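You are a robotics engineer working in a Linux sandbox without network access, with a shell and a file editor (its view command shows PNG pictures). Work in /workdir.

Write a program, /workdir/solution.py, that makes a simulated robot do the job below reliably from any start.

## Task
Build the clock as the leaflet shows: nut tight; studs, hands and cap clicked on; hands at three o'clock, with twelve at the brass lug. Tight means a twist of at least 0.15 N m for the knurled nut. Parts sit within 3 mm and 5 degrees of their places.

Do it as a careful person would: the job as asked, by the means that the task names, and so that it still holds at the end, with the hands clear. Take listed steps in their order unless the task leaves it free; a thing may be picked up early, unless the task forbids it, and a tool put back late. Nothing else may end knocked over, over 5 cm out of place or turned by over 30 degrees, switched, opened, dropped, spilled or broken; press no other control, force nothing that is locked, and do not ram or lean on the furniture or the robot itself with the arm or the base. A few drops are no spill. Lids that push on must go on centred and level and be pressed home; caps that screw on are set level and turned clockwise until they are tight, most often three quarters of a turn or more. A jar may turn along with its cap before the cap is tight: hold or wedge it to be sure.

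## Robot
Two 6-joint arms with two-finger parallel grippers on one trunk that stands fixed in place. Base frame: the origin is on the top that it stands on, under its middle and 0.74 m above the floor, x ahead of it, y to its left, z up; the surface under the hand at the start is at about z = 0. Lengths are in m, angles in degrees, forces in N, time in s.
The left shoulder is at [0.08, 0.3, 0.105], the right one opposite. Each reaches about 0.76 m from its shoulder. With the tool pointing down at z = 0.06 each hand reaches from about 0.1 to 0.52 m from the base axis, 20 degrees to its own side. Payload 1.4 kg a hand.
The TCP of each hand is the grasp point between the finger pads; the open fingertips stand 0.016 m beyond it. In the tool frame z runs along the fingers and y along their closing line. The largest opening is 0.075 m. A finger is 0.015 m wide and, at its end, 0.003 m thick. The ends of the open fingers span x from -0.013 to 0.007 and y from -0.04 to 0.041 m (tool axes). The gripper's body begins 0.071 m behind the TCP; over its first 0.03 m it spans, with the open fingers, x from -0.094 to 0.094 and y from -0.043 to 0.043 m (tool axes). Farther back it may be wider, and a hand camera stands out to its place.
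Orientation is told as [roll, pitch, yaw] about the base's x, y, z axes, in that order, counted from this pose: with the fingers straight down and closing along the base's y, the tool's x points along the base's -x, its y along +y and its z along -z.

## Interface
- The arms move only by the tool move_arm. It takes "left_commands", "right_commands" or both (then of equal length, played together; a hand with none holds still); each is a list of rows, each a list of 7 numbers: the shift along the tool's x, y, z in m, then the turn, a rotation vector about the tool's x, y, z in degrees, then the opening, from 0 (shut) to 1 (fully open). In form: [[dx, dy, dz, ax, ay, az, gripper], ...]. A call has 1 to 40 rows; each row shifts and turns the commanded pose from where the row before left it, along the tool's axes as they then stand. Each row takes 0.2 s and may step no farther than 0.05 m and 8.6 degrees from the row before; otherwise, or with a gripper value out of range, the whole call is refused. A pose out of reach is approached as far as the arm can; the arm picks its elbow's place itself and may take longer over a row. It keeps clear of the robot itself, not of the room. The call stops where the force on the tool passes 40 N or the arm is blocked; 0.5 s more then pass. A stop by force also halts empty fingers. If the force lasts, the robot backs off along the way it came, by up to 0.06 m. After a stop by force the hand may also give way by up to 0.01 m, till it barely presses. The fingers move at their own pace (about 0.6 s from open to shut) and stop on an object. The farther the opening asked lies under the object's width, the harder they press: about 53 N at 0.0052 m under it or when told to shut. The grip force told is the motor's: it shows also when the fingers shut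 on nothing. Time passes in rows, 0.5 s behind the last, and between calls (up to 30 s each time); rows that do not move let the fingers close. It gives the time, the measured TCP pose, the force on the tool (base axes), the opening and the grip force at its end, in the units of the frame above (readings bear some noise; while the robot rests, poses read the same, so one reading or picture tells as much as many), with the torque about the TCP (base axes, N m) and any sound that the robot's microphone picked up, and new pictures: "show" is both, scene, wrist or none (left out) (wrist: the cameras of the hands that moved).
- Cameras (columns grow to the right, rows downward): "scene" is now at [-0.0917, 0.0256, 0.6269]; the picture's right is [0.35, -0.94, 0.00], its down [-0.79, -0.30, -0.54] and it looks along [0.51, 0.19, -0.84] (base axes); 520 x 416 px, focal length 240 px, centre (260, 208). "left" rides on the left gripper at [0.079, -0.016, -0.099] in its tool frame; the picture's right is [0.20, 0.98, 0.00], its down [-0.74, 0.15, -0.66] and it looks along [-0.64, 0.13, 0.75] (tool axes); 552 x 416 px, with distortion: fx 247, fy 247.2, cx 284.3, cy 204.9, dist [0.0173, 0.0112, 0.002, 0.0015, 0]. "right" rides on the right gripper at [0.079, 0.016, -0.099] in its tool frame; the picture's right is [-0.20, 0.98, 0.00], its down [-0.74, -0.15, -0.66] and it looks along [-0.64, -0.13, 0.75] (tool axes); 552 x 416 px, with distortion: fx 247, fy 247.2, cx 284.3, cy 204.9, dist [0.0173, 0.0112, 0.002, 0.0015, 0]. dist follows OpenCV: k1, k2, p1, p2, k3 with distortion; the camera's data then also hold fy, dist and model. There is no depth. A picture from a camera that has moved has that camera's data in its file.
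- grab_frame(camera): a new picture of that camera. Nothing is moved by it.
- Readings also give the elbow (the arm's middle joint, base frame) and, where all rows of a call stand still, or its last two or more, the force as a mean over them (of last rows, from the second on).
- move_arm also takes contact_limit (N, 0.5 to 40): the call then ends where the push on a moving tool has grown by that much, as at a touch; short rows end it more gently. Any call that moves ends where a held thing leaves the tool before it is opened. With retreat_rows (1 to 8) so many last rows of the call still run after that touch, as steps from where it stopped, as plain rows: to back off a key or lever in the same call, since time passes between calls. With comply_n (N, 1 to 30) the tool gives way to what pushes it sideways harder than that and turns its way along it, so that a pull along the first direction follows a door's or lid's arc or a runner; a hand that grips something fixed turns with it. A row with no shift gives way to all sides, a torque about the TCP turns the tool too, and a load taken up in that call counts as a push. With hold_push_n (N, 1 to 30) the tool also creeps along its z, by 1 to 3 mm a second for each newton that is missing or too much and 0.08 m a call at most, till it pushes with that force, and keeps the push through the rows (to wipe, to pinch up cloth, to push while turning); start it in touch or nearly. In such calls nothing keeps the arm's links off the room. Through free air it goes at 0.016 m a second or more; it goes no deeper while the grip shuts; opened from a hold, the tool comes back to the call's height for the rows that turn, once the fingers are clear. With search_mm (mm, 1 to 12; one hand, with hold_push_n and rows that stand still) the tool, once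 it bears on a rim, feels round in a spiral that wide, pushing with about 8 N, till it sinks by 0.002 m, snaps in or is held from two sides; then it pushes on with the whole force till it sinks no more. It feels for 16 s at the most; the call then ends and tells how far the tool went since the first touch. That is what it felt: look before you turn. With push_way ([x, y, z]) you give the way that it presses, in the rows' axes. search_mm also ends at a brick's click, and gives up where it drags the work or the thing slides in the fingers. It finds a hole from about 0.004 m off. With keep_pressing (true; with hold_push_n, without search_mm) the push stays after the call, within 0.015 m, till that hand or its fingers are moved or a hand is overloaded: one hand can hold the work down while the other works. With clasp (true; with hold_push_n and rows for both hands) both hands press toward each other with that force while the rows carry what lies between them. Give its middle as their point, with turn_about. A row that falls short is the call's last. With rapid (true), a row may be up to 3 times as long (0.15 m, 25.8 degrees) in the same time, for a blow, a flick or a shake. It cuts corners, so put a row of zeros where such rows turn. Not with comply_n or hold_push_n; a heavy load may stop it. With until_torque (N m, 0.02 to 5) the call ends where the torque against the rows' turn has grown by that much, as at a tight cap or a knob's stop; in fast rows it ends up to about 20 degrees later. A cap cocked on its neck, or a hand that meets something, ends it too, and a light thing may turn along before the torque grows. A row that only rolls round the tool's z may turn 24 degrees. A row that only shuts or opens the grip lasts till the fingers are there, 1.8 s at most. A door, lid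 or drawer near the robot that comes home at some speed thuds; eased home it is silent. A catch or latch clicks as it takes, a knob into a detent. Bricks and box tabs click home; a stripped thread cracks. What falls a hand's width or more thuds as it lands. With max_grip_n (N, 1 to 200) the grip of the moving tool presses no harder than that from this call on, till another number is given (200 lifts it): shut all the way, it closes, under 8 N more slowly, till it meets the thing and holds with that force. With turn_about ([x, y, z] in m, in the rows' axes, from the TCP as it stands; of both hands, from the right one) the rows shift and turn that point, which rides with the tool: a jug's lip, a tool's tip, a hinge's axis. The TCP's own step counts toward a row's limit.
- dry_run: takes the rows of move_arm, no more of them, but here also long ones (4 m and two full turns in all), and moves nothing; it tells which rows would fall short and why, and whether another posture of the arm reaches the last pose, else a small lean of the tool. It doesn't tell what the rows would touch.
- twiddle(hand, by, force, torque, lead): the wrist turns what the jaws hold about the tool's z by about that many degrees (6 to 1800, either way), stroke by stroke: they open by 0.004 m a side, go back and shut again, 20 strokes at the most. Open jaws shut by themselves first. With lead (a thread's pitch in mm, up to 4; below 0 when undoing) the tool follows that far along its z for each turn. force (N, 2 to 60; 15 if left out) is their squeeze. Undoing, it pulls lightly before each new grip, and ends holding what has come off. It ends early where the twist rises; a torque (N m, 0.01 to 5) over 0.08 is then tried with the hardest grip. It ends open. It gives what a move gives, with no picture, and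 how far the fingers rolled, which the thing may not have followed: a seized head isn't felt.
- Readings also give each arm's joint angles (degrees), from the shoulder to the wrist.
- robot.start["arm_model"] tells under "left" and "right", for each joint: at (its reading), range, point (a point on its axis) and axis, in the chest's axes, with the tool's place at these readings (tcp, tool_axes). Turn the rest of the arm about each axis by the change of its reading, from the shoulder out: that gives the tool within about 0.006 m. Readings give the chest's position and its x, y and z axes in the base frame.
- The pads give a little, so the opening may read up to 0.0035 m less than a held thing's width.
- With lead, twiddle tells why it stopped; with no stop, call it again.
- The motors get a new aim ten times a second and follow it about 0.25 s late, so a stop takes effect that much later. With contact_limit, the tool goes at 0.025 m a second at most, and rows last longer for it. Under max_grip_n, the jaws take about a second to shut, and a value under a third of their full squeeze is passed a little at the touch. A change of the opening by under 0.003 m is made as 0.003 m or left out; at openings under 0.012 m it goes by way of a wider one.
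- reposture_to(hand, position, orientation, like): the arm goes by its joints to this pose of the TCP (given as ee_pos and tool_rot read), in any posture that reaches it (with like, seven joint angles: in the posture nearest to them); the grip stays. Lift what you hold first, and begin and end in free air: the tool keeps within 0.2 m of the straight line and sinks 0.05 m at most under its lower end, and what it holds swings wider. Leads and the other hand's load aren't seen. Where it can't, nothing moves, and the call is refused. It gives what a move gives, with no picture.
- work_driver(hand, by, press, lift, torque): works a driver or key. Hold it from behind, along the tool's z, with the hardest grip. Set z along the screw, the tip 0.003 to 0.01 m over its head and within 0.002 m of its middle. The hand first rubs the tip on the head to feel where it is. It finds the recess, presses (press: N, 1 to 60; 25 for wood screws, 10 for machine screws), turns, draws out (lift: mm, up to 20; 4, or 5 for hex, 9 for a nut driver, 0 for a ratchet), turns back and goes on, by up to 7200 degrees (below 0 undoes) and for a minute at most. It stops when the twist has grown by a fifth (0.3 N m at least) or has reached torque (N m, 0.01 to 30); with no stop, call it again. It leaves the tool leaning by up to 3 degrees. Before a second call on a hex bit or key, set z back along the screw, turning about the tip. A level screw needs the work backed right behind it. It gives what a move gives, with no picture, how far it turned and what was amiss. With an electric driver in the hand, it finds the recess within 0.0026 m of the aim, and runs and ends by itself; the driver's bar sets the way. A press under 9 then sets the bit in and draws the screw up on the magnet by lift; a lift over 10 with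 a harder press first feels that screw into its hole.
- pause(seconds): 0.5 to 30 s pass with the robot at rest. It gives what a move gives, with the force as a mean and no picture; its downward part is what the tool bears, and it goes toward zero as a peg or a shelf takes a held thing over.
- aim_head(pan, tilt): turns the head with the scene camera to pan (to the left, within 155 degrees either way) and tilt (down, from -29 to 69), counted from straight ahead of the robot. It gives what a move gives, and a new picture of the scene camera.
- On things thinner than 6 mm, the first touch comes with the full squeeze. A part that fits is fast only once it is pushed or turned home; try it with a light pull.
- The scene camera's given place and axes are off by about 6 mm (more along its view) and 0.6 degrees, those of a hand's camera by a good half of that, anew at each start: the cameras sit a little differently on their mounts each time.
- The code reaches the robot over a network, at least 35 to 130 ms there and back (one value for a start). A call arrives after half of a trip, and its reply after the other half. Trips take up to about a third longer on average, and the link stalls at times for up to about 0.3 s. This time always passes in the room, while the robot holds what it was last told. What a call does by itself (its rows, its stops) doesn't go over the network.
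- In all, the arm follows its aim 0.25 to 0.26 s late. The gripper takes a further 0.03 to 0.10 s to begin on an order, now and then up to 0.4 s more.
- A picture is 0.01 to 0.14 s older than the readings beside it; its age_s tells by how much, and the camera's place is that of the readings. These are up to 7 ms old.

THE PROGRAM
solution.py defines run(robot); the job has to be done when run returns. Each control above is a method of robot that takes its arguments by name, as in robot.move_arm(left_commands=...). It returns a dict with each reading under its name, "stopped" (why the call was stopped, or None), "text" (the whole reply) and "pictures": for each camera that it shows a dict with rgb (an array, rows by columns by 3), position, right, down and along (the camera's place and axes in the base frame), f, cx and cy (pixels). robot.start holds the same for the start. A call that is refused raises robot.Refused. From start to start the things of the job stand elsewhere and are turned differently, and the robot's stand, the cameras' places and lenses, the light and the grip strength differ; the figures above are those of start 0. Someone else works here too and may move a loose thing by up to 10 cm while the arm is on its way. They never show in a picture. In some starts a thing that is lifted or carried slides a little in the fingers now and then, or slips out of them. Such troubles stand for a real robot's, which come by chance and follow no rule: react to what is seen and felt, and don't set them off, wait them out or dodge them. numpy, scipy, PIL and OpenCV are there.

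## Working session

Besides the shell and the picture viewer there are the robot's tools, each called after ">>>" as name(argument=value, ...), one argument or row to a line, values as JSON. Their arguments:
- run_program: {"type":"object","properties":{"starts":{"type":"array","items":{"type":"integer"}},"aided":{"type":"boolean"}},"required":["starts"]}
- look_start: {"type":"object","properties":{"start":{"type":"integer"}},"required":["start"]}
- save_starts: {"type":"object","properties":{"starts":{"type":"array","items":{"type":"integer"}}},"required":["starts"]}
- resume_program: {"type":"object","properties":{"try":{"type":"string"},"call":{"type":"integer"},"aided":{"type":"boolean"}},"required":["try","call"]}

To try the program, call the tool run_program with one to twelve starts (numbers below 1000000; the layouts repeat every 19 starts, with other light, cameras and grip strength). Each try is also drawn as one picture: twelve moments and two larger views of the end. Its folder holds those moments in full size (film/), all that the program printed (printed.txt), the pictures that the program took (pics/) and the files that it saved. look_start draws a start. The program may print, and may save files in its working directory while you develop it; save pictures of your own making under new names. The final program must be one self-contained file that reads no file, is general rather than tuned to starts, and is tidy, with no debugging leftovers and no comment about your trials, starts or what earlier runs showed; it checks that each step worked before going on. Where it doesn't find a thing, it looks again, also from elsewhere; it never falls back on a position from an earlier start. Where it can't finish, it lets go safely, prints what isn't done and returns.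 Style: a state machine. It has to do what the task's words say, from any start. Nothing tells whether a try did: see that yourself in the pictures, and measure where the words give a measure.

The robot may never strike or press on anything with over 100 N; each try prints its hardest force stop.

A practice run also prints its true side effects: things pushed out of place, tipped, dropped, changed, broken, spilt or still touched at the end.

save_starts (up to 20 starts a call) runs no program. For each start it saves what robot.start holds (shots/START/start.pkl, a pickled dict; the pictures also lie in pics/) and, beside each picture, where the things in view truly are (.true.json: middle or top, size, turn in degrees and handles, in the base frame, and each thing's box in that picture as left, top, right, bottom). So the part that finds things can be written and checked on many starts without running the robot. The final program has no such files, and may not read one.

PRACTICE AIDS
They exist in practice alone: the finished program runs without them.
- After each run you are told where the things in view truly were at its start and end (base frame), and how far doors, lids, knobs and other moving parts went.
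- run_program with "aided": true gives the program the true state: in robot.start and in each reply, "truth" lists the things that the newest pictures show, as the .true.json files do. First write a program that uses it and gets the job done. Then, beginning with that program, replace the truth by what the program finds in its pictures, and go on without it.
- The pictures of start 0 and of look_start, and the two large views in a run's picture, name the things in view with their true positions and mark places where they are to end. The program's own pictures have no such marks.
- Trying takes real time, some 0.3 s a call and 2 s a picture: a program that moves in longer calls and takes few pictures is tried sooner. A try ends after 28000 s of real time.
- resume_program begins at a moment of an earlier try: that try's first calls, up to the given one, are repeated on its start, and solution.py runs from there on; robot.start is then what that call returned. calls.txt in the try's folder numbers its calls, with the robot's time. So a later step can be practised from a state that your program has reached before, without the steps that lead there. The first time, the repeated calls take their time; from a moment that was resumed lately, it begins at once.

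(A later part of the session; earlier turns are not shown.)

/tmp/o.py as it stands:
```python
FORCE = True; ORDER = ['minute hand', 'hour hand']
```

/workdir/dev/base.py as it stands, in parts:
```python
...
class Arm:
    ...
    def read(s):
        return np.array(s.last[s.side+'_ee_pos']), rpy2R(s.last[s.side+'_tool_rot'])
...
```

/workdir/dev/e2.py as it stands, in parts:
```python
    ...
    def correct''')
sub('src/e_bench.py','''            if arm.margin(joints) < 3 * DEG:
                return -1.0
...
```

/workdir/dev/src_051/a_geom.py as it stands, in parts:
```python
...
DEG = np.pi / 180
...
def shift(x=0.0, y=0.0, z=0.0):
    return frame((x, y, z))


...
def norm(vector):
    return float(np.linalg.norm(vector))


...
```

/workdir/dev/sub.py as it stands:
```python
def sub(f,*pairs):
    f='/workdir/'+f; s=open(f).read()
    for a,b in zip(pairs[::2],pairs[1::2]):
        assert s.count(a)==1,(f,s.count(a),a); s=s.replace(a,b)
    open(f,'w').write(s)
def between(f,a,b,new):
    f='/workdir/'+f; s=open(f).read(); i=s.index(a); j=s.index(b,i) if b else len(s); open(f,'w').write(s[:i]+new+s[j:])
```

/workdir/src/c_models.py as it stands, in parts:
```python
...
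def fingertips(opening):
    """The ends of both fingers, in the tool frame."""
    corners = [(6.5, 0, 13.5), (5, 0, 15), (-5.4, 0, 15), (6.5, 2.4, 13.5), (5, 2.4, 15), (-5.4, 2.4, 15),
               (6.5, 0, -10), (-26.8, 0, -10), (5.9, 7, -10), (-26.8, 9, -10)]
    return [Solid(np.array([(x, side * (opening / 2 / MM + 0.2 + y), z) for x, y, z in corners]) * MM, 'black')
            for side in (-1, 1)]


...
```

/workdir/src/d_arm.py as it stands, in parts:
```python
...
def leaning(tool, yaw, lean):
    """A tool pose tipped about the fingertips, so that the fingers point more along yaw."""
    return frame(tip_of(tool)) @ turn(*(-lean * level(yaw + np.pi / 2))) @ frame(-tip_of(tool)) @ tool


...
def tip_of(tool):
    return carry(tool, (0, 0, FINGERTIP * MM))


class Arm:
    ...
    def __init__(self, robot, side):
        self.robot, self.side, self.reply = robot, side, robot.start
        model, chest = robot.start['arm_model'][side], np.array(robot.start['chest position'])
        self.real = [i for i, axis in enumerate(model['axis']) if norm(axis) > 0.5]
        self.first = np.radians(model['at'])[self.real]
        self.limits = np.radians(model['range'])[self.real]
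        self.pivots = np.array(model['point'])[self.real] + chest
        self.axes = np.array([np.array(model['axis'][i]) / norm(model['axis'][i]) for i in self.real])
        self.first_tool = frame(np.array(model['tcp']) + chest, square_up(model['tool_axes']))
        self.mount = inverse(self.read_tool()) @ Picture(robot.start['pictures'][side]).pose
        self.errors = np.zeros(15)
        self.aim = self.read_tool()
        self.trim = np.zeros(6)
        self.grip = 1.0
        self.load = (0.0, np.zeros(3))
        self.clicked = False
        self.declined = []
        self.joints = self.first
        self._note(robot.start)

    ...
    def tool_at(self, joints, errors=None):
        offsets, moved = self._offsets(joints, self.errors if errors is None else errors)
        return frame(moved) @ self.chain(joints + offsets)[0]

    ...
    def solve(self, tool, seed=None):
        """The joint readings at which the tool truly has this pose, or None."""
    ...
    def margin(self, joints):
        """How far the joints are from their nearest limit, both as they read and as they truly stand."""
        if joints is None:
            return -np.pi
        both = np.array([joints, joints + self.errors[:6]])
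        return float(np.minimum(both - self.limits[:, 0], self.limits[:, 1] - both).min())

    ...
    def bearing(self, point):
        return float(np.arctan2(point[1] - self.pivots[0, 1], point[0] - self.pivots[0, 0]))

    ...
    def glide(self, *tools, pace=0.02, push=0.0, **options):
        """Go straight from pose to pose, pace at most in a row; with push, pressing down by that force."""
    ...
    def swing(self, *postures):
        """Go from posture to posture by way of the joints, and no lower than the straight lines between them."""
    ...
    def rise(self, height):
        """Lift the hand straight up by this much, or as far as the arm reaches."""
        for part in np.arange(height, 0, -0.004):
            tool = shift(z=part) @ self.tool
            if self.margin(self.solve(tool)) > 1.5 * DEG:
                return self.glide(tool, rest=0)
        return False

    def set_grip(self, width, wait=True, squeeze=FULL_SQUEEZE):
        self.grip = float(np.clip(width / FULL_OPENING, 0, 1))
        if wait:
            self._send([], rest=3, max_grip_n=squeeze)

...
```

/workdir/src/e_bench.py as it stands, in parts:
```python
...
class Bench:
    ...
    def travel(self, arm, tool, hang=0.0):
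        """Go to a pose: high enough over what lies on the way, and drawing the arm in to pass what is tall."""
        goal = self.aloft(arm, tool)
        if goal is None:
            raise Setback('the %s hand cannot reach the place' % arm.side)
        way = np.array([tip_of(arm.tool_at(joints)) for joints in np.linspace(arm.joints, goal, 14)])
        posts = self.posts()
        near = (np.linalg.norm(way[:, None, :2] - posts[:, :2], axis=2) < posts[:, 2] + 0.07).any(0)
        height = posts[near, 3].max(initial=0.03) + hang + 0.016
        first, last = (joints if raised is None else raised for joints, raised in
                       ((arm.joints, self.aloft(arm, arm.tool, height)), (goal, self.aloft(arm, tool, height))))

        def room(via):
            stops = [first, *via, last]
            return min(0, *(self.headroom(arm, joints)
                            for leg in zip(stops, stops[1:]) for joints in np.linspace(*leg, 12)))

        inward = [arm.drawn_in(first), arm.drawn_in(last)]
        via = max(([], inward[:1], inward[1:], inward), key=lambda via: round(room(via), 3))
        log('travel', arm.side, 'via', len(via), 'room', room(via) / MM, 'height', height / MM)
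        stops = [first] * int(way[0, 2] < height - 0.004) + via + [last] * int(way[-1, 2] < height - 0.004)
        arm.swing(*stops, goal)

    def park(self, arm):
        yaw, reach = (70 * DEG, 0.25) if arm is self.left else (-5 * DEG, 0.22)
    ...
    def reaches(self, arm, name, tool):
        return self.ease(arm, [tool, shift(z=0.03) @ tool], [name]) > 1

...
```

View /workdir/runs/056_start120/film/10_254s.png

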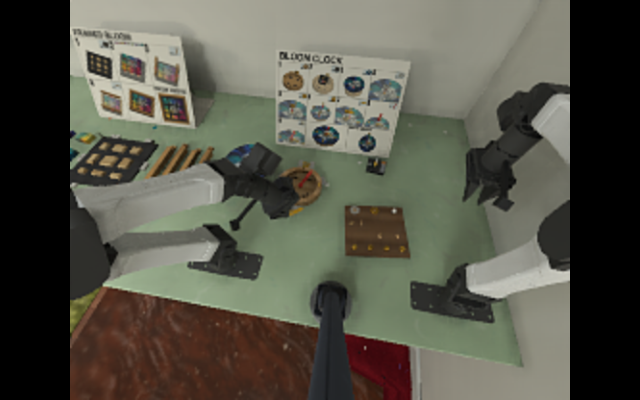

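```bash
cd /workdir && python - <<'E'
exec(open('dev/sub.py').read())
between('src/d_arm.py', '    def rise(self, height):', '    def set_grip(', '''    def rise(self, height):
        """Lift the hand by this much, or as far as the arm reaches: straight up or, where the robot finds that too
        close to its shoulder, tipping away from it about the fingertips."""
        start = self.tool
        for lean in np.array([0, -12, -24]) * DEG:
            tools = (shift(z=part) @ leaning(start, self.bearing(tip_of(start)), lean)
                     for part in np.arange(height, 0, -0.004))
            tool = next((tool for tool in tools if self.margin(self.solve(tool)) > 1.5 * DEG), None)
            if tool is None:
                return
            with suppress(OutOfReach):
                self.glide(tool, rest=0)
                return

''')
E
grep -n "\.rise(" src/*.py; RESUME=/workdir/runs/056_start120/ck_155_RECOVER.pkl dev/build.sh /tmp/o.py dev/shove.py; cat dev/rec.py
```

```text
src/g_job.py:222:        self.arm.rise(rise)
src/g_job.py:529:        arm.rise(0.06)
src/g_job.py:570:        arm.rise(0.09 - tip_of(arm.tool)[2])
src/g_job.py:597:            arm.rise(0.045)
src/g_job.py:625:            arm.rise(0.045)

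# ---- development recorder
import pickle, traceback, os
np.set_printoptions(suppress=True, linewidth=200, precision=2)
_LOG, _CALLS, _FITS, _MOVES = [], [], [], []
_BASE = [0]
def ncall(): return _BASE[0] + len(_CALLS)
def log(*a):
    _LOG.append('[%d] ' % ncall() + ' '.join(('%.2f' % x) if isinstance(x, float) else str(x) for x in a))
def pp(pose):
    return '%s %s' % ((pose[:3, 3] / MM).round(1), Rotation.from_matrix(pose[:3, :3]).as_euler('xyz', degrees=True).round(1))
def true_pose(name, i=0):
    t = ROBOT.truth[name][i]
    return frame(np.r_[t['centre'][:2], t['foot_top_z'][0]]) @ turn(z=t['yaw'] * DEG)
def truth(name):
    return [(t['centre'], t['yaw'], t['tilt'], t['foot_top_z']) for t in ROBOT.truth.get(name, [])]
def state(arm, tag=''):
    r = arm.reply; s = arm.side
    log(tag, s, 'tip', (tip_of(arm.tool) / MM).round(1), 'F', r[s + '_force'], 'T', r[s + '_ft_torque'], 'open %.1f' % (r[s + '_opening'] / MM), r[s + '_finger_force'])
class Recorder:
    def __init__(self, robot):
        self._r = robot; self.start = robot.start; self.Refused = robot.Refused; self.truth = {}; self._see(robot.start)
    def _see(self, reply):
        names = {}
        for t in reply.get('truth') or []: names.setdefault(t['name'], []).append(t)
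        self.truth.update(names)
    def __getattr__(self, name):
        def call(**kw):
            reply = getattr(self._r, name)(**kw); self._see(reply)
            slim = {k: v for k, v in reply.items() if k != 'pictures'}
            slim['pictures'] = {c: {k: v for k, v in p.items() if k != 'rgb'} for c, p in (reply.get('pictures') or {}).items()}
            _CALLS.append((name, kw, slim))
            extra = [l for l in reply.get('text', '').split('\n') if l and not l.startswith(('heard: none', 'time_s', 'left_', 'right_', 'chest', 'head pan', 'stopped: None', 'stops so far', 'left joints allow', 'right joints allow'))]
            if extra and name not in ('grab_frame', 'aim_head'): log('  ~', name, ' | '.join(extra)[:330])
            return reply
        return call
_fit_model = fit_model
def fit_model(picture, solids, guess, spread, *a, **k):
    fit = _fit_model(picture, solids, guess, spread, *a, **k)
    _FITS.append(dict(call=picture.call, pose=picture.pose, cover=[c.astype(np.float32) for c in picture.cover] , solids=solids, guess=guess, spread=spread, a=a, k=k, fit=fit))
    return fit
_init = Picture.__init__
def _new_init(self, data):
    _init(self, data); self.call = ncall()
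Picture.__init__ = _new_init
_LOOKS = {}
_arm_look = Arm.look
def _new_look(self):
    p = _arm_look(self); _LOOKS[ncall()] = dict(pose=p.pose, cover=[c.astype(np.float32) for c in p.cover], tool=self.tool, opening=self.opening); return p
Arm.look = _new_look
_NAMES = {'washer': 'washer', 'nut': 'knurled nut', 'hour hand': 'hour hand', 'minute hand': 'minute hand', 'cap': 'centre cap', 'movement': 'clock movement', 'face': 'poured clock face', 'case': 'clock case', 'board': 'peg board'}
def near(name, pose):
    ts = ROBOT.truth.get(_NAMES.get(name, 'hour stud'), [])
    if not ts: return ''
    t = min(ts, key=lambda t: norm(np.array(t['centre'][:2]) - pose[:2, 3])); return 'T<%s %s %s %s>' % ((np.array(t['centre']) * 1000).round(), t['yaw'], t['tilt'], (np.array(t['foot_top_z']) * 1000).round())
log_arm = state
class _P(pickle.Pickler):
    def persistent_id(self, o):
        if o is ROBOT: return 'robot'
        if isinstance(o, type) and o.__name__ in ('Job', 'Rig', 'Arm', 'Calibration'): return o.__name__
        if isinstance(o, dict) and 'pictures' in o and 'time_s' in o: return ('reply', {k: v for k, v in o.items() if k != 'pictures'})
    def reducer_override(self, o):
        if type(o).__name__ in ('Job', 'Rig', 'Arm', 'Calibration'): return object.__new__, (type(o),), o.__dict__
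        return NotImplemented
class _U(pickle.Unpickler):
    def persistent_load(self, i): return ROBOT if i == 'robot' else i[1] if isinstance(i, tuple) else globals()[i]
def log_state(job, st):
    log('=====', st.name, job.name, 't=%.0f' % max(a.reply['time_s'] for a in (job.rig.left, job.rig.right)))
    with open('ck_%d_%s.pkl' % (ncall(), st.name), 'wb') as f: _P(f).dump((job, st.name, ncall(), ROBOT.truth))
    open('log.txt', 'w').write('\n'.join(_LOG) + '\n')
    if STOP and STOP(job, st): raise KeyboardInterrupt
_run = run
def run(robot):
    global ROBOT
    ROBOT = Recorder(robot)
    try:
        if RESUME:
            job, st, _BASE[0], known = _U(open(RESUME, 'rb')).load(); ROBOT.truth = {**known, **ROBOT.truth}; job.run(State[{'TURN_FACE': 'CHECK_FACE'}.get(st, st)])
        else: _run(ROBOT)
    except KeyboardInterrupt: pass
    except Exception: log(traceback.format_exc()); print(traceback.format_exc()[-600:])
    open('log.txt', 'w').write('\n'.join(_LOG) + '\n')
    seen = {}
    for f in _FITS: f['fit'] = tuple(f['fit']); f['solids'] = seen.setdefault(id(f['solids']), (f['solids'], [tuple(s) for s in f['solids']]))[1]
    pickle.dump(dict(base=_BASE[0], calls=_CALLS, fits=_FITS, looks=_LOOKS, start={k: v for k, v in robot.start.items() if k != 'pictures'}), open('rec.pkl', 'wb'))
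def log_loss(job):
    rig, arm = job.rig, job.arm
    try:
        arm.look()
        log('TRUTH', job.name, truth(_NAMES.get(job.name, 'hour stud')))
    except Setback as e: log('again', e)
```

>>> resume_program(
  try="056_start120",
  call=155,
  aided=true,
)

```text
start 120: the program ran to its end; ended at 347 s after 130 calls; force stops 0; side effects: none; picture: runs/057_start120/film.png
truly, at the start (base frame, m): clock movement middle [0.467, -0.094, 0.027], turned -7.0 degrees; poured clock face middle [0.386, 0.338, 0.034], turned -80.0 degrees; washer middle [0.274, -0.035, 0.018], turned -82.0 degrees; knurled nut middle [0.282, -0.095, 0.019], turned -82.0 degrees; hour stud middle [0.172, -0.176, 0.022], turned -82.0 degrees; hour hand middle [0.235, -0.047, 0.019], turned -82.0 degrees; minute hand middle [0.207, -0.135, 0.019], turned 8.0 degrees; drying puck middle [0.386, 0.338, 0.015], turned -100.0 degrees; clock case middle [0.357, 0.15, 0.021], turned -90.0 degrees; long frame rail middle [0.332, 0.505, 0.011], turned 0.0 degrees; short frame rail middle [0.332, 0.554, 0.011], turned 0.0 degrees; peg board middle [0.224, -0.102, 0.01], turned -82.0 degrees; clock leaflet middle [0.617, 0.073, 0.133], turned -90.0 degrees; long frame rail middle [0.332, 0.603, 0.011], turned 0.0 degrees; short frame rail middle [0.332, 0.652, 0.011], turned 0.0 degrees
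truly, at the end (base frame, m): clock movement middle [0.467, -0.094, 0.027], turned -7.0 degrees; poured clock face middle [0.386, 0.338, 0.034], turned -80.0 degrees; washer middle [0.274, -0.035, 0.018], turned -82.0 degrees; knurled nut middle [0.282, -0.095, 0.019], turned -82.0 degrees; hour stud middle [0.154, -0.045, 0.022], turned -82.0 degrees; hour stud middle [0.16, -0.089, 0.022], turned -82.0 degrees; hour stud middle [0.166, -0.132, 0.022], turned -82.0 degrees; hour stud middle [0.172, -0.176, 0.022], turned -82.0 degrees; hour hand middle [0.245, 0.142, 0.008], turned -58.0 degrees; minute hand middle [0.364, 0.136, 0.021], turned -117.0 degrees; centre cap middle [0.29, -0.154, 0.021], turned -82.0 degrees; clock case middle [0.357, 0.15, 0.021], turned -90.0 degrees; peg board middle [0.224, -0.102, 0.01], turned -82.0 degrees; long frame rail middle [0.332, 0.505, 0.011], turned 0.0 degrees; short frame rail middle [0.332, 0.554, 0.011], turned 0.0 degrees; clock leaflet middle [0.617, 0.073, 0.133], turned -90.0 degrees
```

```bash
cd /workdir && cut -c1-230 runs/057_start120/log.txt | head -190
```

```text
[155] ===== RECOVER hour hand t=250
[155] recover left tip [227.  166.2  15.2] F [-0.1, -0.2, -0.4] T [0.01, 0.03, 0.02] open 0.0 33.20
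[156] TRUTH hour hand [([0.245, 0.142, 0.008], -58.0, 18, [-0.001, 0.017])]
[159]   ~ move_arm left hand out of reach, approached as far as the arm can: row 2 (row 2: the arm would meet the robot's body; short by 0.015 m and 0.0 degrees)
[160]   ~ move_arm left hand out of reach, approached as far as the arm can: row 1 (row 1: the arm would meet the robot's body; short by 0.019 m and 6.0 degrees)
[161]   ~ move_arm left hand out of reach, approached as far as the arm can: row 1 (row 1: the arm would meet the robot's body; short by 0.013 m and 8.0 degrees)
[161] ===== SEARCH hour hand t=255
[161] travel left via 0 room 0.00 height 58.00
[162]   ~ move_arm left hand out of reach, approached as far as the arm can: row 1 (row 1: the arm would meet the robot's body; short by 0.008 m and 0.0 degrees)
[163] spot hour hand [(0.74, 254.0, 127.0, 0.0), (0.64, 274.0, 99.0, 0.0), (0.55, 373.0, 43.0, 0.0), (0.49, 233.0, 156.0, 0.0)] T<[245. 142.   8.] -58.0 18 [-1. 17.]>
[163] travel left via 0 room 0.00 height 58.00
[164]   ~ move_arm left hand out of reach, approached as far as the arm can: row 1 (row 1: the arm would meet the robot's body; short by 0.007 m and 0.0 degrees)
[165] spot hour hand [(0.74, 255.0, 127.0, 0.0)] T<[245. 142.   8.] -58.0 18 [-1. 17.]>
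[165] see hour hand 0.55 37 [ 6.4  -0.12  0.41 -0.04 -3.5   1.33] T<[245. 142.   8.] -58.0 18 [-1. 17.]>
[165] travel left via 0 room 0.00 height 58.00
[166]   ~ move_arm left hand out of reach, approached as far as the arm can: row 1 (row 1: the arm would meet the robot's body; short by 0.008 m and 0.0 degrees)
[167] spot hour hand [(0.69, 270.0, 104.0, 0.0)] T<[245. 142.   8.] -58.0 18 [-1. 17.]>
[167] see hour hand 0.41 44 [ 5.13  0.44  0.3   0.09 -3.5  -2.87] T<[245. 142.   8.] -58.0 18 [-1. 17.]>
[167] travel left via 1 room 0.00 height 58.00
[168]   ~ move_arm left hand out of reach, approached as far as the arm can: row 1 (row 1: the arm would meet the robot's body; short by 0.008 m and 0.0 degrees)
[169] spot hour hand [(0.74, 254.0, 127.0, 0.0), (0.64, 274.0, 99.0, 0.0), (0.53, 233.0, 156.0, 0.0), (0.53, 367.0, 49.0, 0.0)] T<[245. 142.   8.] -58.0 18 [-1. 17.]>
[169] travel left via 1 room 0.00 height 58.00
[170]   ~ move_arm left hand out of reach, approached as far as the arm can: row 1 (row 1: the arm would meet the robot's body; short by 0.007 m and 0.0 degrees)
[171] spot hour hand [(0.74, 254.0, 128.0, 0.0)] T<[245. 142.   8.] -58.0 18 [-1. 17.]>
[171] see hour hand 0.53 37 [ 7.01  0.29  0.45 -0.04 -3.5   1.32] T<[245. 142.   8.] -58.0 18 [-1. 17.]>
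[171] travel left via 0 room 0.00 height 58.00
[172]   ~ move_arm left hand out of reach, approached as far as the arm can: row 1 (row 1: the arm would meet the robot's body; short by 0.008 m and 0.0 degrees)
[173] spot hour hand [(0.69, 272.0, 103.0, 0.0)] T<[245. 142.   8.] -58.0 18 [-1. 17.]>
[173] see hour hand 0.41 45 [ 7.99  0.25  0.46  0.08 -3.5  -2.59] T<[245. 142.   8.] -58.0 18 [-1. 17.]>
[173] travel left via 0 room 0.00 height 58.00
[174]   ~ move_arm left hand out of reach, approached as far as the arm can: row 1 (row 1: the arm would meet the robot's body; short by 0.008 m and 0.0 degrees)
[175] spot hour hand [(0.74, 254.0, 127.0, 0.0), (0.64, 274.0, 99.0, 0.0), (0.53, 233.0, 156.0, 0.0), (0.53, 365.0, 52.0, 0.0)] T<[245. 142.   8.] -58.0 18 [-1. 17.]>
[175] travel left via 0 room 0.00 height 58.00
[176]   ~ move_arm left hand out of reach, approached as far as the arm can: row 1 (row 1: the arm would meet the robot's body; short by 0.007 m and 0.0 degrees)
[177] spot hour hand [(0.74, 254.0, 128.0, 0.0)] T<[245. 142.   8.] -58.0 18 [-1. 17.]>
[177] see hour hand 0.58 38 [ 7.28  0.21  0.47 -0.04 -3.5   1.47] T<[245. 142.   8.] -58.0 18 [-1. 17.]>
[177] ===== EXAMINE hour hand t=265
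[177] ===== PICK hour hand t=265
[177] SETBACK hour hand the hour hand lies out of reach
[177] ===== RECOVER hour hand t=265
[177] recover left tip [226.5 166.   27.6] F [-0.9, -1.0, 0.6] T [0.0, 0.0, -0.01] open 74.7 0.10
[178] TRUTH hour hand [([0.245, 0.142, 0.008], -58.0, 18, [-0.001, 0.017])]
[181]   ~ move_arm left hand out of reach, approached as far as the arm can: row 1 (row 1: the arm would meet the robot's body; short by 0.016 m and 0.0 degrees)
[182]   ~ move_arm left hand out of reach, approached as far as the arm can: row 1 (row 1: the arm would meet the robot's body; short by 0.016 m and 4.0 degrees)
[183]   ~ move_arm left hand out of reach, approached as far as the arm can: row 1 (row 1: the arm would meet the robot's body; short by 0.016 m and 8.0 degrees)
[183] ===== SEARCH hour hand t=270
[183] travel left via 0 room 0.00 height 58.00
[184]   ~ move_arm left hand out of reach, approached as far as the arm can: row 1 (row 1: the arm would meet the robot's body; short by 0.007 m and 0.0 degrees)
[185] spot hour hand [(0.74, 253.0, 129.0, 0.0), (0.67, 272.0, 101.0, 0.0), (0.46, 230.0, 156.0, 0.0), (0.46, 386.0, 33.0, 0.0)] T<[245. 142.   8.] -58.0 18 [-1. 17.]>
[185] travel left via 0 room 0.00 height 58.00
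[186]   ~ move_arm left hand out of reach, approached as far as the arm can: row 1 (row 1: the arm would meet the robot's body; short by 0.008 m and 0.0 degrees)
[187] spot hour hand [(0.74, 254.0, 129.0, 0.0)] T<[245. 142.   8.] -58.0 18 [-1. 17.]>
[187] see hour hand 0.52 37 [ 7.71 -0.33  0.5  -0.04 -3.5   1.17] T<[245. 142.   8.] -58.0 18 [-1. 17.]>
[187] travel left via 0 room 0.00 height 58.00
[188]   ~ move_arm left hand out of reach, approached as far as the arm can: row 1 (row 1: the arm would meet the robot's body; short by 0.007 m and 0.0 degrees)
[189] spot hour hand [(0.71, 270.0, 103.0, 0.0)] T<[245. 142.   8.] -58.0 18 [-1. 17.]>
[189] see hour hand 0.37 45 [ 6.05  0.02  0.35  0.09 -3.5  -2.83] T<[245. 142.   8.] -58.0 18 [-1. 17.]>
[189] travel left via 1 room 0.00 height 58.00
[190]   ~ move_arm left hand out of reach, approached as far as the arm can: row 1 (row 1: the arm would meet the robot's body; short by 0.008 m and 0.0 degrees)
[191] spot hour hand [(0.73, 254.0, 128.0, 0.0), (0.64, 274.0, 99.0, 0.0), (0.52, 232.0, 155.0, 0.0), (0.5, 388.0, 33.0, 0.0)] T<[245. 142.   8.] -58.0 18 [-1. 17.]>
[191] travel left via 1 room 0.00 height 58.00
[192]   ~ move_arm left hand out of reach, approached as far as the arm can: row 1 (row 1: the arm would meet the robot's body; short by 0.008 m and 0.0 degrees)
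[193] spot hour hand [(0.74, 254.0, 127.0, 0.0)] T<[245. 142.   8.] -58.0 18 [-1. 17.]>
[193] see hour hand 0.55 37 [ 6.43  0.54  0.41 -0.04 -3.5   1.34] T<[245. 142.   8.] -58.0 18 [-1. 17.]>
[193] travel left via 0 room 0.00 height 58.00
[194]   ~ move_arm left hand out of reach, approached as far as the arm can: row 1 (row 1: the arm would meet the robot's body; short by 0.007 m and 0.0 degrees)
[195] spot hour hand [(0.69, 272.0, 102.0, 0.0)] T<[245. 142.   8.] -58.0 18 [-1. 17.]>
[195] see hour hand 0.34 42 [ 7.12  0.16  0.41  0.09 -3.5  -2.99] T<[245. 142.   8.] -58.0 18 [-1. 17.]>
[195] travel left via 0 room 0.00 height 58.00
[196]   ~ move_arm left hand out of reach, approached as far as the arm can: row 1 (row 1: the arm would meet the robot's body; short by 0.007 m and 0.0 degrees)
[197] spot hour hand [(0.73, 253.0, 129.0, 0.0), (0.68, 272.0, 101.0, 0.0), (0.48, 388.0, 33.0, 0.0), (0.46, 230.0, 156.0, 0.0)] T<[245. 142.   8.] -58.0 18 [-1. 17.]>
[197] travel left via 0 room 0.00 height 58.00
[198]   ~ move_arm left hand out of reach, approached as far as the arm can: row 1 (row 1: the arm would meet the robot's body; short by 0.008 m and 0.0 degrees)
[199] spot hour hand [(0.73, 254.0, 127.0, 0.0)] T<[245. 142.   8.] -58.0 18 [-1. 17.]>
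[199] see hour hand 0.55 37 [ 5.23  0.58  0.34 -0.01 -3.5   0.3 ] T<[245. 142.   8.] -58.0 18 [-1. 17.]>
[199] travel left via 1 room 0.00 height 58.00
[200]   ~ move_arm left hand out of reach, approached as far as the arm can: row 1 (row 1: the arm would meet the robot's body; short by 0.007 m and 0.0 degrees)
[201] spot hour hand [(0.68, 270.0, 103.0, 0.0)] T<[245. 142.   8.] -58.0 18 [-1. 17.]>
[201] see hour hand 0.33 45 [ 5.45 -0.05  0.31  0.05 -3.5  -1.69] T<[245. 142.   8.] -58.0 18 [-1. 17.]>
[201] travel left via 0 room 0.00 height 58.00
[202]   ~ move_arm left hand out of reach, approached as far as the arm can: row 1 (row 1: the arm would meet the robot's body; short by 0.008 m and 0.0 degrees)
[203] spot hour hand [(0.72, 253.0, 129.0, 0.0), (0.65, 272.0, 101.0, 0.0), (0.68, 148.0, -105.0, 7.0), (0.63, 154.0, -139.0, 7.0)] T<[245. 142.   8.] -58.0 18 [-1. 17.]>
[203] travel left via 1 room 0.00 height 58.00
[204]   ~ move_arm left hand out of reach, approached as far as the arm can: row 1 (row 1: the arm would meet the robot's body; short by 0.008 m and 0.0 degrees)
[205] spot hour hand [(0.74, 254.0, 129.0, 0.0)] T<[245. 142.   8.] -58.0 18 [-1. 17.]>
[205] see hour hand 0.55 37 [ 6.59 -0.17  0.43 -0.04 -3.5   1.44] T<[245. 142.   8.] -58.0 18 [-1. 17.]>
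[205] travel left via 0 room 0.00 height 58.00
[206]   ~ move_arm left hand out of reach, approached as far as the arm can: row 1 (row 1: the arm would meet the robot's body; short by 0.008 m and 0.0 degrees)
[206] SETBACK hour hand the left hand cannot reach the place
[206] ===== RECOVER hour hand t=285
[206] recover left tip [226.7 166.1  27.9] F [0.3, 0.3, -0.6] T [0.02, -0.02, -0.03] open 74.7 0.00
[207] TRUTH hour hand [([0.245, 0.142, 0.008], -58.0, 18, [-0.001, 0.017])]
[210]   ~ move_arm left hand out of reach, approached as far as the arm can: row 1 (row 1: the arm would meet the robot's body; short by 0.014 m and 0.0 degrees)
[211]   ~ move_arm left hand out of reach, approached as far as the arm can: row 1 (row 1: the arm would meet the robot's body; short by 0.016 m and 4.0 degrees)
[212]   ~ move_arm left hand out of reach, approached as far as the arm can: row 1 (row 1: the arm would meet the robot's body; short by 0.017 m and 8.0 degrees)
[212] ===== SEARCH hour hand t=290
[212] travel left via 1 room 0.00 height 58.00
[213]   ~ move_arm left hand out of reach, approached as far as the arm can: row 1 (row 1: the arm would meet the robot's body; short by 0.009 m and 0.0 degrees)
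[214] spot hour hand [(0.73, 253.0, 129.0, 0.0), (0.67, 272.0, 101.0, 0.0), (0.5, 388.0, 33.0, 0.0), (0.47, 230.0, 156.0, 0.0)] T<[245. 142.   8.] -58.0 18 [-1. 17.]>
[214] travel left via 0 room 0.00 height 58.00
[215]   ~ move_arm left hand out of reach, approached as far as the arm can: row 1 (row 1: the arm would meet the robot's body; short by 0.007 m and 0.0 degrees)
[216] spot hour hand [(0.74, 254.0, 127.0, 0.0)] T<[245. 142.   8.] -58.0 18 [-1. 17.]>
[216] see hour hand 0.49 37 [ 6.44  0.37  0.41 -0.05 -3.5   1.5 ] T<[245. 142.   8.] -58.0 18 [-1. 17.]>
[216] travel left via 0 room 0.00 height 58.00
[217]   ~ move_arm left hand out of reach, approached as far as the arm can: row 1 (row 1: the arm would meet the robot's body; short by 0.008 m and 0.0 degrees)
[218] spot hour hand [(0.69, 270.0, 103.0, 0.0)] T<[245. 142.   8.] -58.0 18 [-1. 17.]>
[218] see hour hand 0.36 44 [ 5.48 -0.01  0.32  0.08 -3.5  -2.71] T<[245. 142.   8.] -58.0 18 [-1. 17.]>
[218] travel left via 1 room 0.00 height 58.00
[219]   ~ move_arm left hand out of reach, approached as far as the arm can: row 1 (row 1: the arm would meet the robot's body; short by 0.007 m and 0.0 degrees)
[220] spot hour hand [(0.74, 253.0, 129.0, 0.0), (0.67, 272.0, 101.0, 0.0), (0.47, 230.0, 156.0, 0.0), (0.46, 388.0, 33.0, 0.0)] T<[245. 142.   8.] -58.0 18 [-1. 17.]>
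[220] travel left via 0 room 0.00 height 58.00
[221]   ~ move_arm left hand out of reach, approached as far as the arm can: row 1 (row 1: the arm would meet the robot's body; short by 0.007 m and 0.0 degrees)
[221] SETBACK hour hand the left hand cannot reach the place
[221] ===== RECOVER hour hand t=296
[221] recover left tip [226.8 165.9  27.9] F [-0.3, 1.1, 0.4] T [0.01, 0.01, 0.03] open 74.7 0.00
[222] TRUTH hour hand [([0.245, 0.142, 0.008], -58.0, 18, [-0.001, 0.017])]
[225]   ~ move_arm left hand out of reach, approached as far as the arm can: row 1 (row 1: the arm would meet the robot's body; short by 0.015 m and 0.0 degrees)
[226]   ~ move_arm left hand out of reach, approached as far as the arm can: row 1 (row 1: the arm would meet the robot's body; short by 0.016 m and 4.0 degrees)
[227]   ~ move_arm left hand out of reach, approached as far as the arm can: row 1 (row 1: the arm would meet the robot's body; short by 0.017 m and 8.0 degrees)
[227] ===== SEARCH hour hand t=301
[227] travel left via 0 room 0.00 height 58.00
[228]   ~ move_arm left hand out of reach, approached as far as the arm can: row 1 (row 1: the arm would meet the robot's body; short by 0.007 m and 0.0 degrees)
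[229] spot hour hand [(0.74, 254.0, 128.0, 0.0), (0.64, 274.0, 99.0, 0.0), (0.53, 232.0, 155.0, 0.0), (0.5, 391.0, 30.0, 0.0)] T<[245. 142.   8.] -58.0 18 [-1. 17.]>
[229] travel left via 0 room 0.00 height 58.00
[230]   ~ move_arm left hand out of reach, approached as far as the arm can: row 1 (row 1: the arm would meet the robot's body; short by 0.008 m and 0.0 degrees)
[230] SETBACK hour hand the left hand cannot reach the place
[230] ===== RECOVER hour hand t=303
[230] recover left tip [226.8 165.9  28. ] F [-0.2, -0.6, 0.7] T [0.0, -0.02, 0.0] open 74.7 0.10
[231] TRUTH hour hand [([0.245, 0.142, 0.008], -58.0, 18, [-0.001, 0.017])]
[234]   ~ move_arm left hand out of reach, approached as far as the arm can: row 1 (row 1: the arm would meet the robot's body; short by 0.014 m and 0.0 degrees)
[235]   ~ move_arm left hand out of reach, approached as far as the arm can: row 1 (row 1: the arm would meet the robot's body; short by 0.016 m and 4.0 degrees)
[236]   ~ move_arm left hand out of reach, approached as far as the arm can: row 1 (row 1: the arm would meet the robot's body; short by 0.017 m and 8.0 degrees)
[236] ===== SEARCH hour hand t=308
[236] travel left via 0 room 0.00 height 58.00
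[237]   ~ move_arm left hand out of reach, approached as far as the arm can: row 1 (row 1: the arm would meet the robot's body; short by 0.007 m and 0.0 degrees)
[238] spot hour hand [(0.73, 254.0, 128.0, 0.0), (0.63, 274.0, 99.0, 0.0), (0.57, 386.0, 35.0, 0.0), (0.54, 232.0, 155.0, 0.0)] T<[245. 142.   8.] -58.0 18 [-1. 17.]>
[238] travel left via 0 room 0.00 height 58.00
[239]   ~ move_arm left hand out of reach, approached as far as the arm can: row 1 (row 1: the arm would meet the robot's body; short by 0.007 m and 0.0 degrees)
[239] SETBACK hour hand the left hand cannot reach the place
[239] ===== RECOVER hour hand t=310
[239] recover left tip [226.8 165.9  28. ] F [0.0, 0.3, 0.3] T [-0.01, 0.0, 0.0] open 74.7 0.10
[240] TRUTH hour hand [([0.245, 0.142, 0.008], -58.0, 18, [-0.001, 0.017])]
[243]   ~ move_arm left hand out of reach, approached as far as the arm can: row 1 (row 1: the arm would meet the robot's body; short by 0.015 m and 0.0 degrees)
[244]   ~ move_arm left hand out of reach, approached as far as the arm can: row 1 (row 1: the arm would meet the robot's body; short by 0.016 m and 4.0 degrees)
[245]   ~ move_arm left hand out of reach, approached as far as the arm can: row 1 (row 1: the arm would meet the robot's body; short by 0.016 m and 8.0 degrees)
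[245] ===== SEARCH hour hand t=315
[245] travel left via 0 room 0.00 height 58.00
[246]   ~ move_arm left hand out of reach, approached as far as the arm can: row 1 (row 1: the arm would meet the robot's body; short by 0.008 m and 0.0 degrees)
[247] spot hour hand [(0.74, 254.0, 128.0, 0.0), (0.64, 274.0, 99.0, 0.0), (0.51, 232.0, 155.0, 0.0), (0.5, 385.0, 36.0, 0.0)] T<[245. 142.   8.] -58.0 18 [-1. 17.]>
[247] travel left via 0 room 0.00 height 58.00
[248]   ~ move_arm left hand out of reach, approached as far as the arm can: row 1 (row 1: the arm would meet the robot's body; short by 0.008 m and 0.0 degrees)
[248] SETBACK hour hand the left hand cannot reach the place
[248] ===== RECOVER hour hand t=318
[248] recover left tip [226.8 165.9  28. ] F [0.1, 0.2, -1.4] T [-0.01, -0.03, -0.02] open 74.7 0.00
[249] TRUTH hour hand [([0.245, 0.142, 0.008], -58.0, 18, [-0.001, 0.017])]
[252]   ~ move_arm left hand out of reach, approached as far as the arm can: row 1 (row 1: the arm would meet the robot's body; short by 0.014 m and 0.0 degrees)
[253]   ~ move_arm left hand out of reach, approached as far as the arm can: row 1 (row 1: the arm would meet the robot's body; short by 0.015 m and 4.0 degrees)
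[254]   ~ move_arm left hand out of reach, approached as far as the arm can: row 1 (row 1: the arm would meet the robot's body; short by 0.017 m and 8.0 degrees)
[254] ===== SEARCH hour hand t=322
[254] travel left via 1 room 0.00 height 58.00
[255]   ~ move_arm left hand out of reach, approached as far as the arm can: row 1 (row 1: the arm would meet the robot's body; short by 0.008 m and 0.0 degrees)
[256] spot hour hand [(0.73, 254.0, 128.0, 0.0), (0.64, 274.0, 99.0, 0.0), (0.54, 386.0, 35.0, 0.0), (0.53, 232.0, 155.0, 0.0)] T<[245. 142.   8.] -58.0 18 [-1. 17.]>
[256] travel left via 0 room 0.00 height 58.00
[257]   ~ move_arm left hand out of reach, approached as far as the arm can: row 1 (row 1: the arm would meet the robot's body; short by 0.008 m and 0.0 degrees)
[257] SETBACK hour hand the left hand cannot reach the place
[257] ===== RECOVER hour hand t=325
[257] recover left tip [226.8 165.9  28. ] F [0.8, 0.0, -0.7] T [0.03, 0.04, -0.01] open 74.7 0.10
[258] TRUTH hour hand [([0.245, 0.142, 0.008], -58.0, 18, [-0.001, 0.017])]
[261]   ~ move_arm left hand out of reach, approached as far as the arm can: row 1 (row 1: the arm would meet the robot's body; short by 0.015 m and 0.0 degrees)
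[262]   ~ move_arm left hand out of reach, approached as far as the arm can: row 1 (row 1: the arm would meet the robot's body; short by 0.016 m and 4.0 degrees)
[263]   ~ move_arm left hand out of reach, approached as far as the arm can: row 1 (row 1: the arm would meet the robot's body; short by 0.018 m and 8.0 degrees)
[263] ===== SEARCH hour hand t=329
[263] travel left via 0 room 0.00 height 58.00
[264]   ~ move_arm left hand out of reach, approached as far as the arm can: row 1 (row 1: the arm would meet the robot's body; short by 0.008 m and 0.0 degrees)
[265] spot hour hand [(0.74, 254.0, 128.0, 0.0), (0.64, 274.0, 99.0, 0.0), (0.52, 386.0, 35.0, 0.0), (0.51, 232.0, 155.0, 0.0)] T<[245. 142.   8.] -58.0 18 [-1. 17.]>
[265] travel left via 0 room 0.00 height 58.00
[266]   ~ move_arm left hand out of reach, approached as far as the arm can: row 1 (row 1: the arm would meet the robot's body; short by 0.007 m and 0.0 degrees)
[266] SETBACK hour hand the left hand cannot reach the place
[266] ===== RECOVER hour hand t=332
[266] recover left tip [226.8 165.9  28. ] F [-0.2, -0.1, 0.6] T [0.01, 0.02, 0.04] open 74.7 0.10
[267] TRUTH hour hand [([0.245, 0.142, 0.008], -58.0, 18, [-0.001, 0.017])]
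[270]   ~ move_arm left hand out of reach, approached as far as the arm can: row 1 (row 1: the arm would meet the robot's body; short by 0.015 m and 0.0 degrees)
[271]   ~ move_arm left hand out of reach, approached as far as the arm can: row 1 (row 1: the arm would meet the robot's body; short by 0.016 m and 4.0 degrees)
[272]   ~ move_arm left hand out of reach, approached as far as the arm can: row 1 (row 1: the arm would meet the robot's body; short by 0.017 m and 8.0 degrees)
[272] ===== SEARCH hour hand t=336
[272] travel left via 0 room 0.00 height 58.00
[273]   ~ move_arm left hand out of reach, approached as far as the arm can: row 1 (row 1: the arm would meet the robot's body; short by 0.007 m and 0.0 degrees)
[273] SETBACK hour hand the left hand cannot reach the place
[273] ===== RECOVER hour hand t=337
[273] recover left tip [226.8 165.9  28. ] F [0.0, -0.3, -0.1] T [-0.03, 0.02, 0.04] open 74.7 0.10
```

```bash
cd /workdir && python - <<'E'
exec(open('dev/sub.py').read())
between('src/d_arm.py', '    def rise(self, height):', '    def set_grip(', '''    def rise(self, height):
        """Lift the hand straight up by this much, or as far as the arm reaches. Where the robot finds its own body
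        in the way, the hand leaves as it has come."""
        tools = (shift(z=part) @ self.tool for part in np.arange(height, 0, -0.004))
        tool = next((tool for tool in tools if self.margin(self.solve(tool)) > 1.5 * DEG), None)
        if tool is None:
            return
        try:
            self.glide(tool, rest=0)
        except OutOfReach:
            if norm((self.tool_at(self.way_out[0]) - self.tool)[:2, 3]) > 0.05:
                raise
            self.swing(*self.way_out)

''')
sub('src/d_arm.py', """        self.joints = self.first
        self._note""", """        self.joints, self.way_out = self.first, [self.first]
        self._note""")
sub('src/e_bench.py', """        arm.swing(*stops, goal)
""", """        arm.swing(*stops, goal)
        arm.way_out = [goal, last]
""")
E
RESUME=/workdir/runs/056_start120/ck_145_PICK.pkl dev/build.sh /tmp/o.py dev/shove.py
```

```text
(no output)
```

>>> resume_program(
  try="056_start120",
  call=145,
  aided=true,
)

```text
start 120: the program ran to its end; ended at 485 s after 222 calls; force stops 0; side effects: none; picture: runs/058_start120/film.png
truly, at the start (base frame, m): clock movement middle [0.467, -0.094, 0.027], turned -7.0 degrees; poured clock face middle [0.386, 0.338, 0.034], turned -80.0 degrees; washer middle [0.274, -0.035, 0.018], turned -82.0 degrees; knurled nut middle [0.282, -0.095, 0.019], turned -82.0 degrees; hour stud middle [0.172, -0.176, 0.022], turned -82.0 degrees; hour hand middle [0.235, -0.047, 0.019], turned -82.0 degrees; minute hand middle [0.207, -0.135, 0.019], turned 8.0 degrees; drying puck middle [0.386, 0.338, 0.015], turned -100.0 degrees; clock case middle [0.357, 0.15, 0.021], turned -90.0 degrees; long frame rail middle [0.332, 0.505, 0.011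], turned 0.0 degrees; short frame rail middle [0.332, 0.554, 0.011], turned 0.0 degrees; peg board middle [0.224, -0.102, 0.01], turned -82.0 degrees; clock leaflet middle [0.617, 0.073, 0.133], turned -90.0 degrees; long frame rail middle [0.332, 0.603, 0.011], turned 0.0 degrees; short frame rail middle [0.332, 0.652, 0.011], turned 0.0 degrees
truly, at the end (base frame, m): clock movement middle [0.467, -0.094, 0.027], turned -7.0 degrees; poured clock face middle [0.386, 0.338, 0.034], turned -80.0 degrees; washer middle [0.274, -0.035, 0.018], turned -82.0 degrees; knurled nut middle [0.282, -0.095, 0.019], turned -82.0 degrees; hour stud middle [0.154, -0.045, 0.022], turned -82.0 degrees; hour stud middle [0.16, -0.089, 0.022], turned -82.0 degrees; hour stud middle [0.166, -0.132, 0.022], turned -82.0 degrees; hour stud middle [0.172, -0.176, 0.022], turned -82.0 degrees; hour hand middle [0.245, 0.142, 0.008], turned -58.0 degrees; minute hand middle [0.364, 0.136, 0.021], turned -117.0 degrees; centre cap middle [0.29, -0.154, 0.021], turned -82.0 degrees; clock case middle [0.357, 0.15, 0.021], turned -90.0 degrees; peg board middle [0.224, -0.102, 0.01], turned -82.0 degrees; long frame rail middle [0.332, 0.505, 0.011], turned 0.0 degrees; clock leaflet middle [0.617, 0.073, 0.133], turned -90.0 degrees; long frame rail middle [0.332, 0.603, 0.011], turned 0.0 degrees
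```

```bash
cd /workdir && grep -v "spot hour\|travel" runs/058_start120/log.txt | cut -c1-200 | head -90; grep -c "would meet" runs/058_start120/log.txt; tail -8 runs/058_start120/log.txt | cut -c1-400
```

```text
[145] ===== PICK hour hand t=238
[147] see hour hand 0.59 56 [ 2.68 -0.45  0.18  0.01 -3.5  -0.22] T<[245. 142.   8.] -58.0 18 [-1. 17.]>
[148]    settle [ 0.2 -0.8 -0.1]
[149]    touch 0.00 8.95 [-4.9, 3.6, 12.1]
[150]    touch 2.00 10.79 [-5.4, 4.1, 15.3]
[150]   ground off 12.77
[151] see hour hand 0.57 64 [-21.36  -1.18  -1.35   0.05  -3.5   -1.54] T<[245. 142.   8.] -58.0 18 [-1. 17.]>
[153]    settle [0.  0.1 0.3]
[154] see hour hand 0.51 51 [-0.64 -0.11 -0.03 -0.   -3.5   0.06] T<[245. 142.   8.] -58.0 18 [-1. 17.]>
[155] grip left tip [226.7 166.1  15.5] F [-0.3, -0.1, 0.4] T [0.03, 0.03, 0.02] open 0.0 33.20
[155] SETBACK hour hand the fingers did not close on the hour hand
[155] ===== RECOVER hour hand t=250
[155] recover left tip [226.7 166.1  15.5] F [-0.3, -0.1, 0.4] T [0.03, 0.03, 0.02] open 0.0 33.20
[156] TRUTH hour hand [([0.245, 0.142, 0.008], -58.0, 18, [-0.001, 0.017])]
[159]   ~ move_arm left hand out of reach, approached as far as the arm can: row 1 (row 1: the arm would meet the robot's body; short by 0.004 m and 0.0 degrees)
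[160] ===== SEARCH hour hand t=255
[164] see hour hand 0.78 63 [-0.25  0.04 -0.   -0.07 -3.5   2.36] T<[245. 142.   8.] -58.0 18 [-1. 17.]>
[164] ===== EXAMINE hour hand t=260
[164] ===== PICK hour hand t=260
[166] see hour hand 0.59 58 [ 2.09  0.33  0.14  0.01 -3.5  -0.36] T<[245. 142.   8.] -58.0 18 [-1. 17.]>
[167]    settle [ 1.8 -1.2  2.9]
[168]    touch 0.00 9.04 [-3.6, 2.6, 9.5]
[169]    touch 2.00 10.94 [-6.8, 4.6, 12.6]
[169]   ground off 12.97
[170] see hour hand 0.50 63 [-20.89  -0.91  -1.32   0.04  -3.5   -1.13] T<[245. 142.   8.] -58.0 18 [-1. 17.]>
[172]    settle [0.5 0.4 1.4]
[173]    settle [0.9 0.4 0.3]
[174]    settle [ 0.6 -0.9 -0. ]
[175]    settle [ 0.8 -0.3  0. ]
[176]    settle [0.5 0.1 0. ]
[177] see hour hand 0.53 51 [-0.72 -0.39 -0.04 -0.   -3.5   0.09] T<[245. 142.   8.] -58.0 18 [-1. 17.]>
[178] grip left tip [226.8 166.6  15.1] F [-0.6, 0.0, 0.7] T [0.0, 0.03, 0.04] open 0.0 3.30
[178] SETBACK hour hand the fingers did not close on the hour hand
[178] ===== RECOVER hour hand t=276
[178] recover left tip [226.8 166.6  15.1] F [-0.6, 0.0, 0.7] T [0.0, 0.03, 0.04] open 0.0 3.30
[179] TRUTH hour hand [([0.245, 0.142, 0.008], -58.0, 18, [-0.001, 0.017])]
[182]   ~ move_arm left hand out of reach, approached as far as the arm can: row 2 (row 2: the arm would meet the robot's body; short by 0.015 m and 0.0 degrees)
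[183] ===== SEARCH hour hand t=281
[187] see hour hand 0.76 66 [-0.04 -0.15  0.01 -0.1  -3.5   3.31] T<[245. 142.   8.] -58.0 18 [-1. 17.]>
[187] ===== EXAMINE hour hand t=286
[187] ===== PICK hour hand t=286
[189] see hour hand 0.67 62 [ 1.38  0.11  0.11  0.02 -3.5  -0.79] T<[245. 142.   8.] -58.0 18 [-1. 17.]>
[190]    settle [ 1.3 -0.6  1.1]
[191]    touch 0.00 8.17 [-1.8, 1.7, 8.4]
[192]    touch 2.00 10.08 [-3.4, 3.0, 12.7]
[192]   ground off 12.02
[193] see hour hand 0.64 69 [-15.2   -1.98  -0.98   0.03  -3.5   -0.79] T<[245. 142.   8.] -58.0 18 [-1. 17.]>
[195]    settle [-0.3 -0.3  1. ]
[196]    settle [-0.   0.5  0.7]
[197] see hour hand 0.61 57 [-0.8   0.58 -0.04 -0.01 -3.5   0.39] T<[245. 142.   8.] -58.0 18 [-1. 17.]>
[198] grip left tip [228.4 162.2  13.4] F [0.3, -0.2, -0.5] T [0.01, -0.03, 0.0] open 0.0 3.50
[198] SETBACK hour hand the fingers did not close on the hour hand
[198] ===== RECOVER hour hand t=298
[198] recover left tip [228.4 162.2  13.4] F [0.3, -0.2, -0.5] T [0.01, -0.03, 0.0] open 0.0 3.50
[199] TRUTH hour hand [([0.245, 0.142, 0.008], -58.0, 18, [-0.001, 0.017])]
[202] ===== SEARCH hour hand t=302
[206] see hour hand 0.71 66 [-1.28 -0.24 -0.06 -0.1  -3.5   3.19] T<[245. 142.   8.] -58.0 18 [-1. 17.]>
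[206] ===== EXAMINE hour hand t=307
[206] ===== PICK hour hand t=307
[208] see hour hand 0.68 62 [ 1.63  0.45  0.12  0.01 -3.5  -0.32] T<[245. 142.   8.] -58.0 18 [-1. 17.]>
[209]    settle [ 0.4 -1.   1.4]
[210]    touch 0.00 8.20 [-3.1, 2.2, 10.1]
[211]    touch 2.00 10.10 [-2.3, 2.8, 12.4]
[211]   ground off 12.01
[212] see hour hand 0.56 68 [-14.16  -1.27  -0.89   0.04  -3.5   -1.39] T<[245. 142.   8.] -58.0 18 [-1. 17.]>
[214]    settle [-0.2 -0.2 -0. ]
[215] see hour hand 0.57 58 [-2.13  0.25 -0.13 -0.02 -3.5   0.57] T<[245. 142.   8.] -58.0 18 [-1. 17.]>
[216] grip left tip [229.6 161.1  13.8] F [-0.4, 0.6, 0.0] T [0.03, 0.02, 0.02] open 0.0 30.50
[216] SETBACK hour hand the fingers did not close on the hour hand
[216] ===== RECOVER hour hand t=318
[216] recover left tip [229.6 161.1  13.8] F [-0.4, 0.6, 0.0] T [0.03, 0.02, 0.02] open 0.0 30.50
[217] TRUTH hour hand [([0.245, 0.142, 0.008], -58.0, 18, [-0.001, 0.017])]
[220] ===== SEARCH hour hand t=322
[224] see hour hand 0.74 65 [ 0.61 -0.19  0.05 -0.08 -3.5   2.68] T<[245. 142.   8.] -58.0 18 [-1. 17.]>
[224] ===== EXAMINE hour hand t=327
[224] ===== PICK hour hand t=327
[226] see hour hand 0.58 59 [ 2.24  0.05  0.15 -0.   -3.5  -0.01] T<[245. 142.   8.] -58.0 18 [-1. 17.]>
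[227]    settle [ 0.8 -0.7  1.2]
[228]    touch 0.00 8.92 [-4.7, 3.0, 10.9]
[229]    touch 2.00 10.92 [-4.4, 3.4, 13.8]
[229]   ground off 12.87
[230] see hour hand 0.50 64 [-20.44  -1.58  -1.28   0.06  -3.5   -1.78] T<[245. 142.   8.] -58.0 18 [-1. 17.]>
[232]    settle [ 0.7 -0.1  0.6]
[233]    settle [ 0.4 -0.3  0.5]
[234] see hour hand 0.48 52 [-3.41  0.3  -0.23 -0.02 -3.5   0.68] T<[245. 142.   8.] -58.0 18 [-1. 17.]>
[235] grip left tip [227.3 164.9  15.4] F [0.9, 0.7, -0.5] T [0.01, 0.02, -0.01] open 0.0 0.80
[235] SETBACK hour hand the fingers did not close on the hour hand
[235] ===== RECOVER hour hand t=340
[235] recover left tip [227.3 164.9  15.4] F [0.9, 0.7, -0.5] T [0.01, 0.02, -0.01] open 0.0 0.80
[236] TRUTH hour hand [([0.245, 0.142, 0.008], -58.0, 18, [-0.001, 0.017])]
5
                                                                                                      ~~~~~~~^^^^^^^^^^^^^^^^^^^^^^^^^^^^^^^^^^^^^^^^^^^^^^^^
  File "solution.py", line 1551, in run
    state = getattr(self, state.name.lower())()
  File "solution.py", line 1646, in pick
    rig, name, place = self.rig, self.name, self.rig.places[self.name]
                                            ~~~~~~~~~~~~~~~^^^^^^^^^^^
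KeyError: 'minute hand'
```

```bash
cd /workdir && python dev/final.py && cp solution.py dev/final_059.py && cp -r src dev/src_059 && wc -l solution.py && grep -n "log(\|log_\|pickle\|open(" solution.py; head -40 solution.py; diff dev/final_051.py solution.py | wc -l
```

```text
once: []
2070 lines
2070 solution.py
129:        tint = np.log(pixels[:, [0, 2]] / pixels[:, [1]])
193:    lighter = np.clip(np.log(inner.sum() / outer.sum()), -1, 1)
497:    red, blue, light = np.log(rgb[..., 0] / rgb[..., 1]), np.log(rgb[..., 2] / rgb[..., 1]), rgb.mean(2)
"""Builds the clock: movement, face, washer, nut, four studs, hour hand, minute hand and cap, in this order.

The head camera finds the large things roughly. The hand cameras then fit models of the parts to their pictures;
this also shows how the arms' readings are off. Each part is picked up, carried to the case, set on by sight and
by feel, made fast, and looked at before the next one is taken. `Job` is the state machine that does this.
"""
from collections import namedtuple
from contextlib import suppress
from enum import Enum, auto
from itertools import chain, product

import cv2
import numpy as np
from scipy.spatial.transform import Rotation

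MM = 0.001
DEG = np.pi / 180
UP = np.array([0, 0, 1.0])
TOOL_DOWN = np.diag([-1.0, 1.0, -1.0])


# ---------------------------------------------------------------- geometry

def rotation(vector):
    return cv2.Rodrigues(np.asarray(vector, float))[0]


def rotation_vector(matrix):
    return Rotation.from_matrix(matrix[:3, :3]).as_rotvec()


def frame(place=(0, 0, 0), axes=np.eye(3)):
    pose = np.eye(4)
    pose[:3, :3], pose[:3, 3] = axes, place
    return pose


def shift(x=0.0, y=0.0, z=0.0):
    return frame((x, y, z))

83
```

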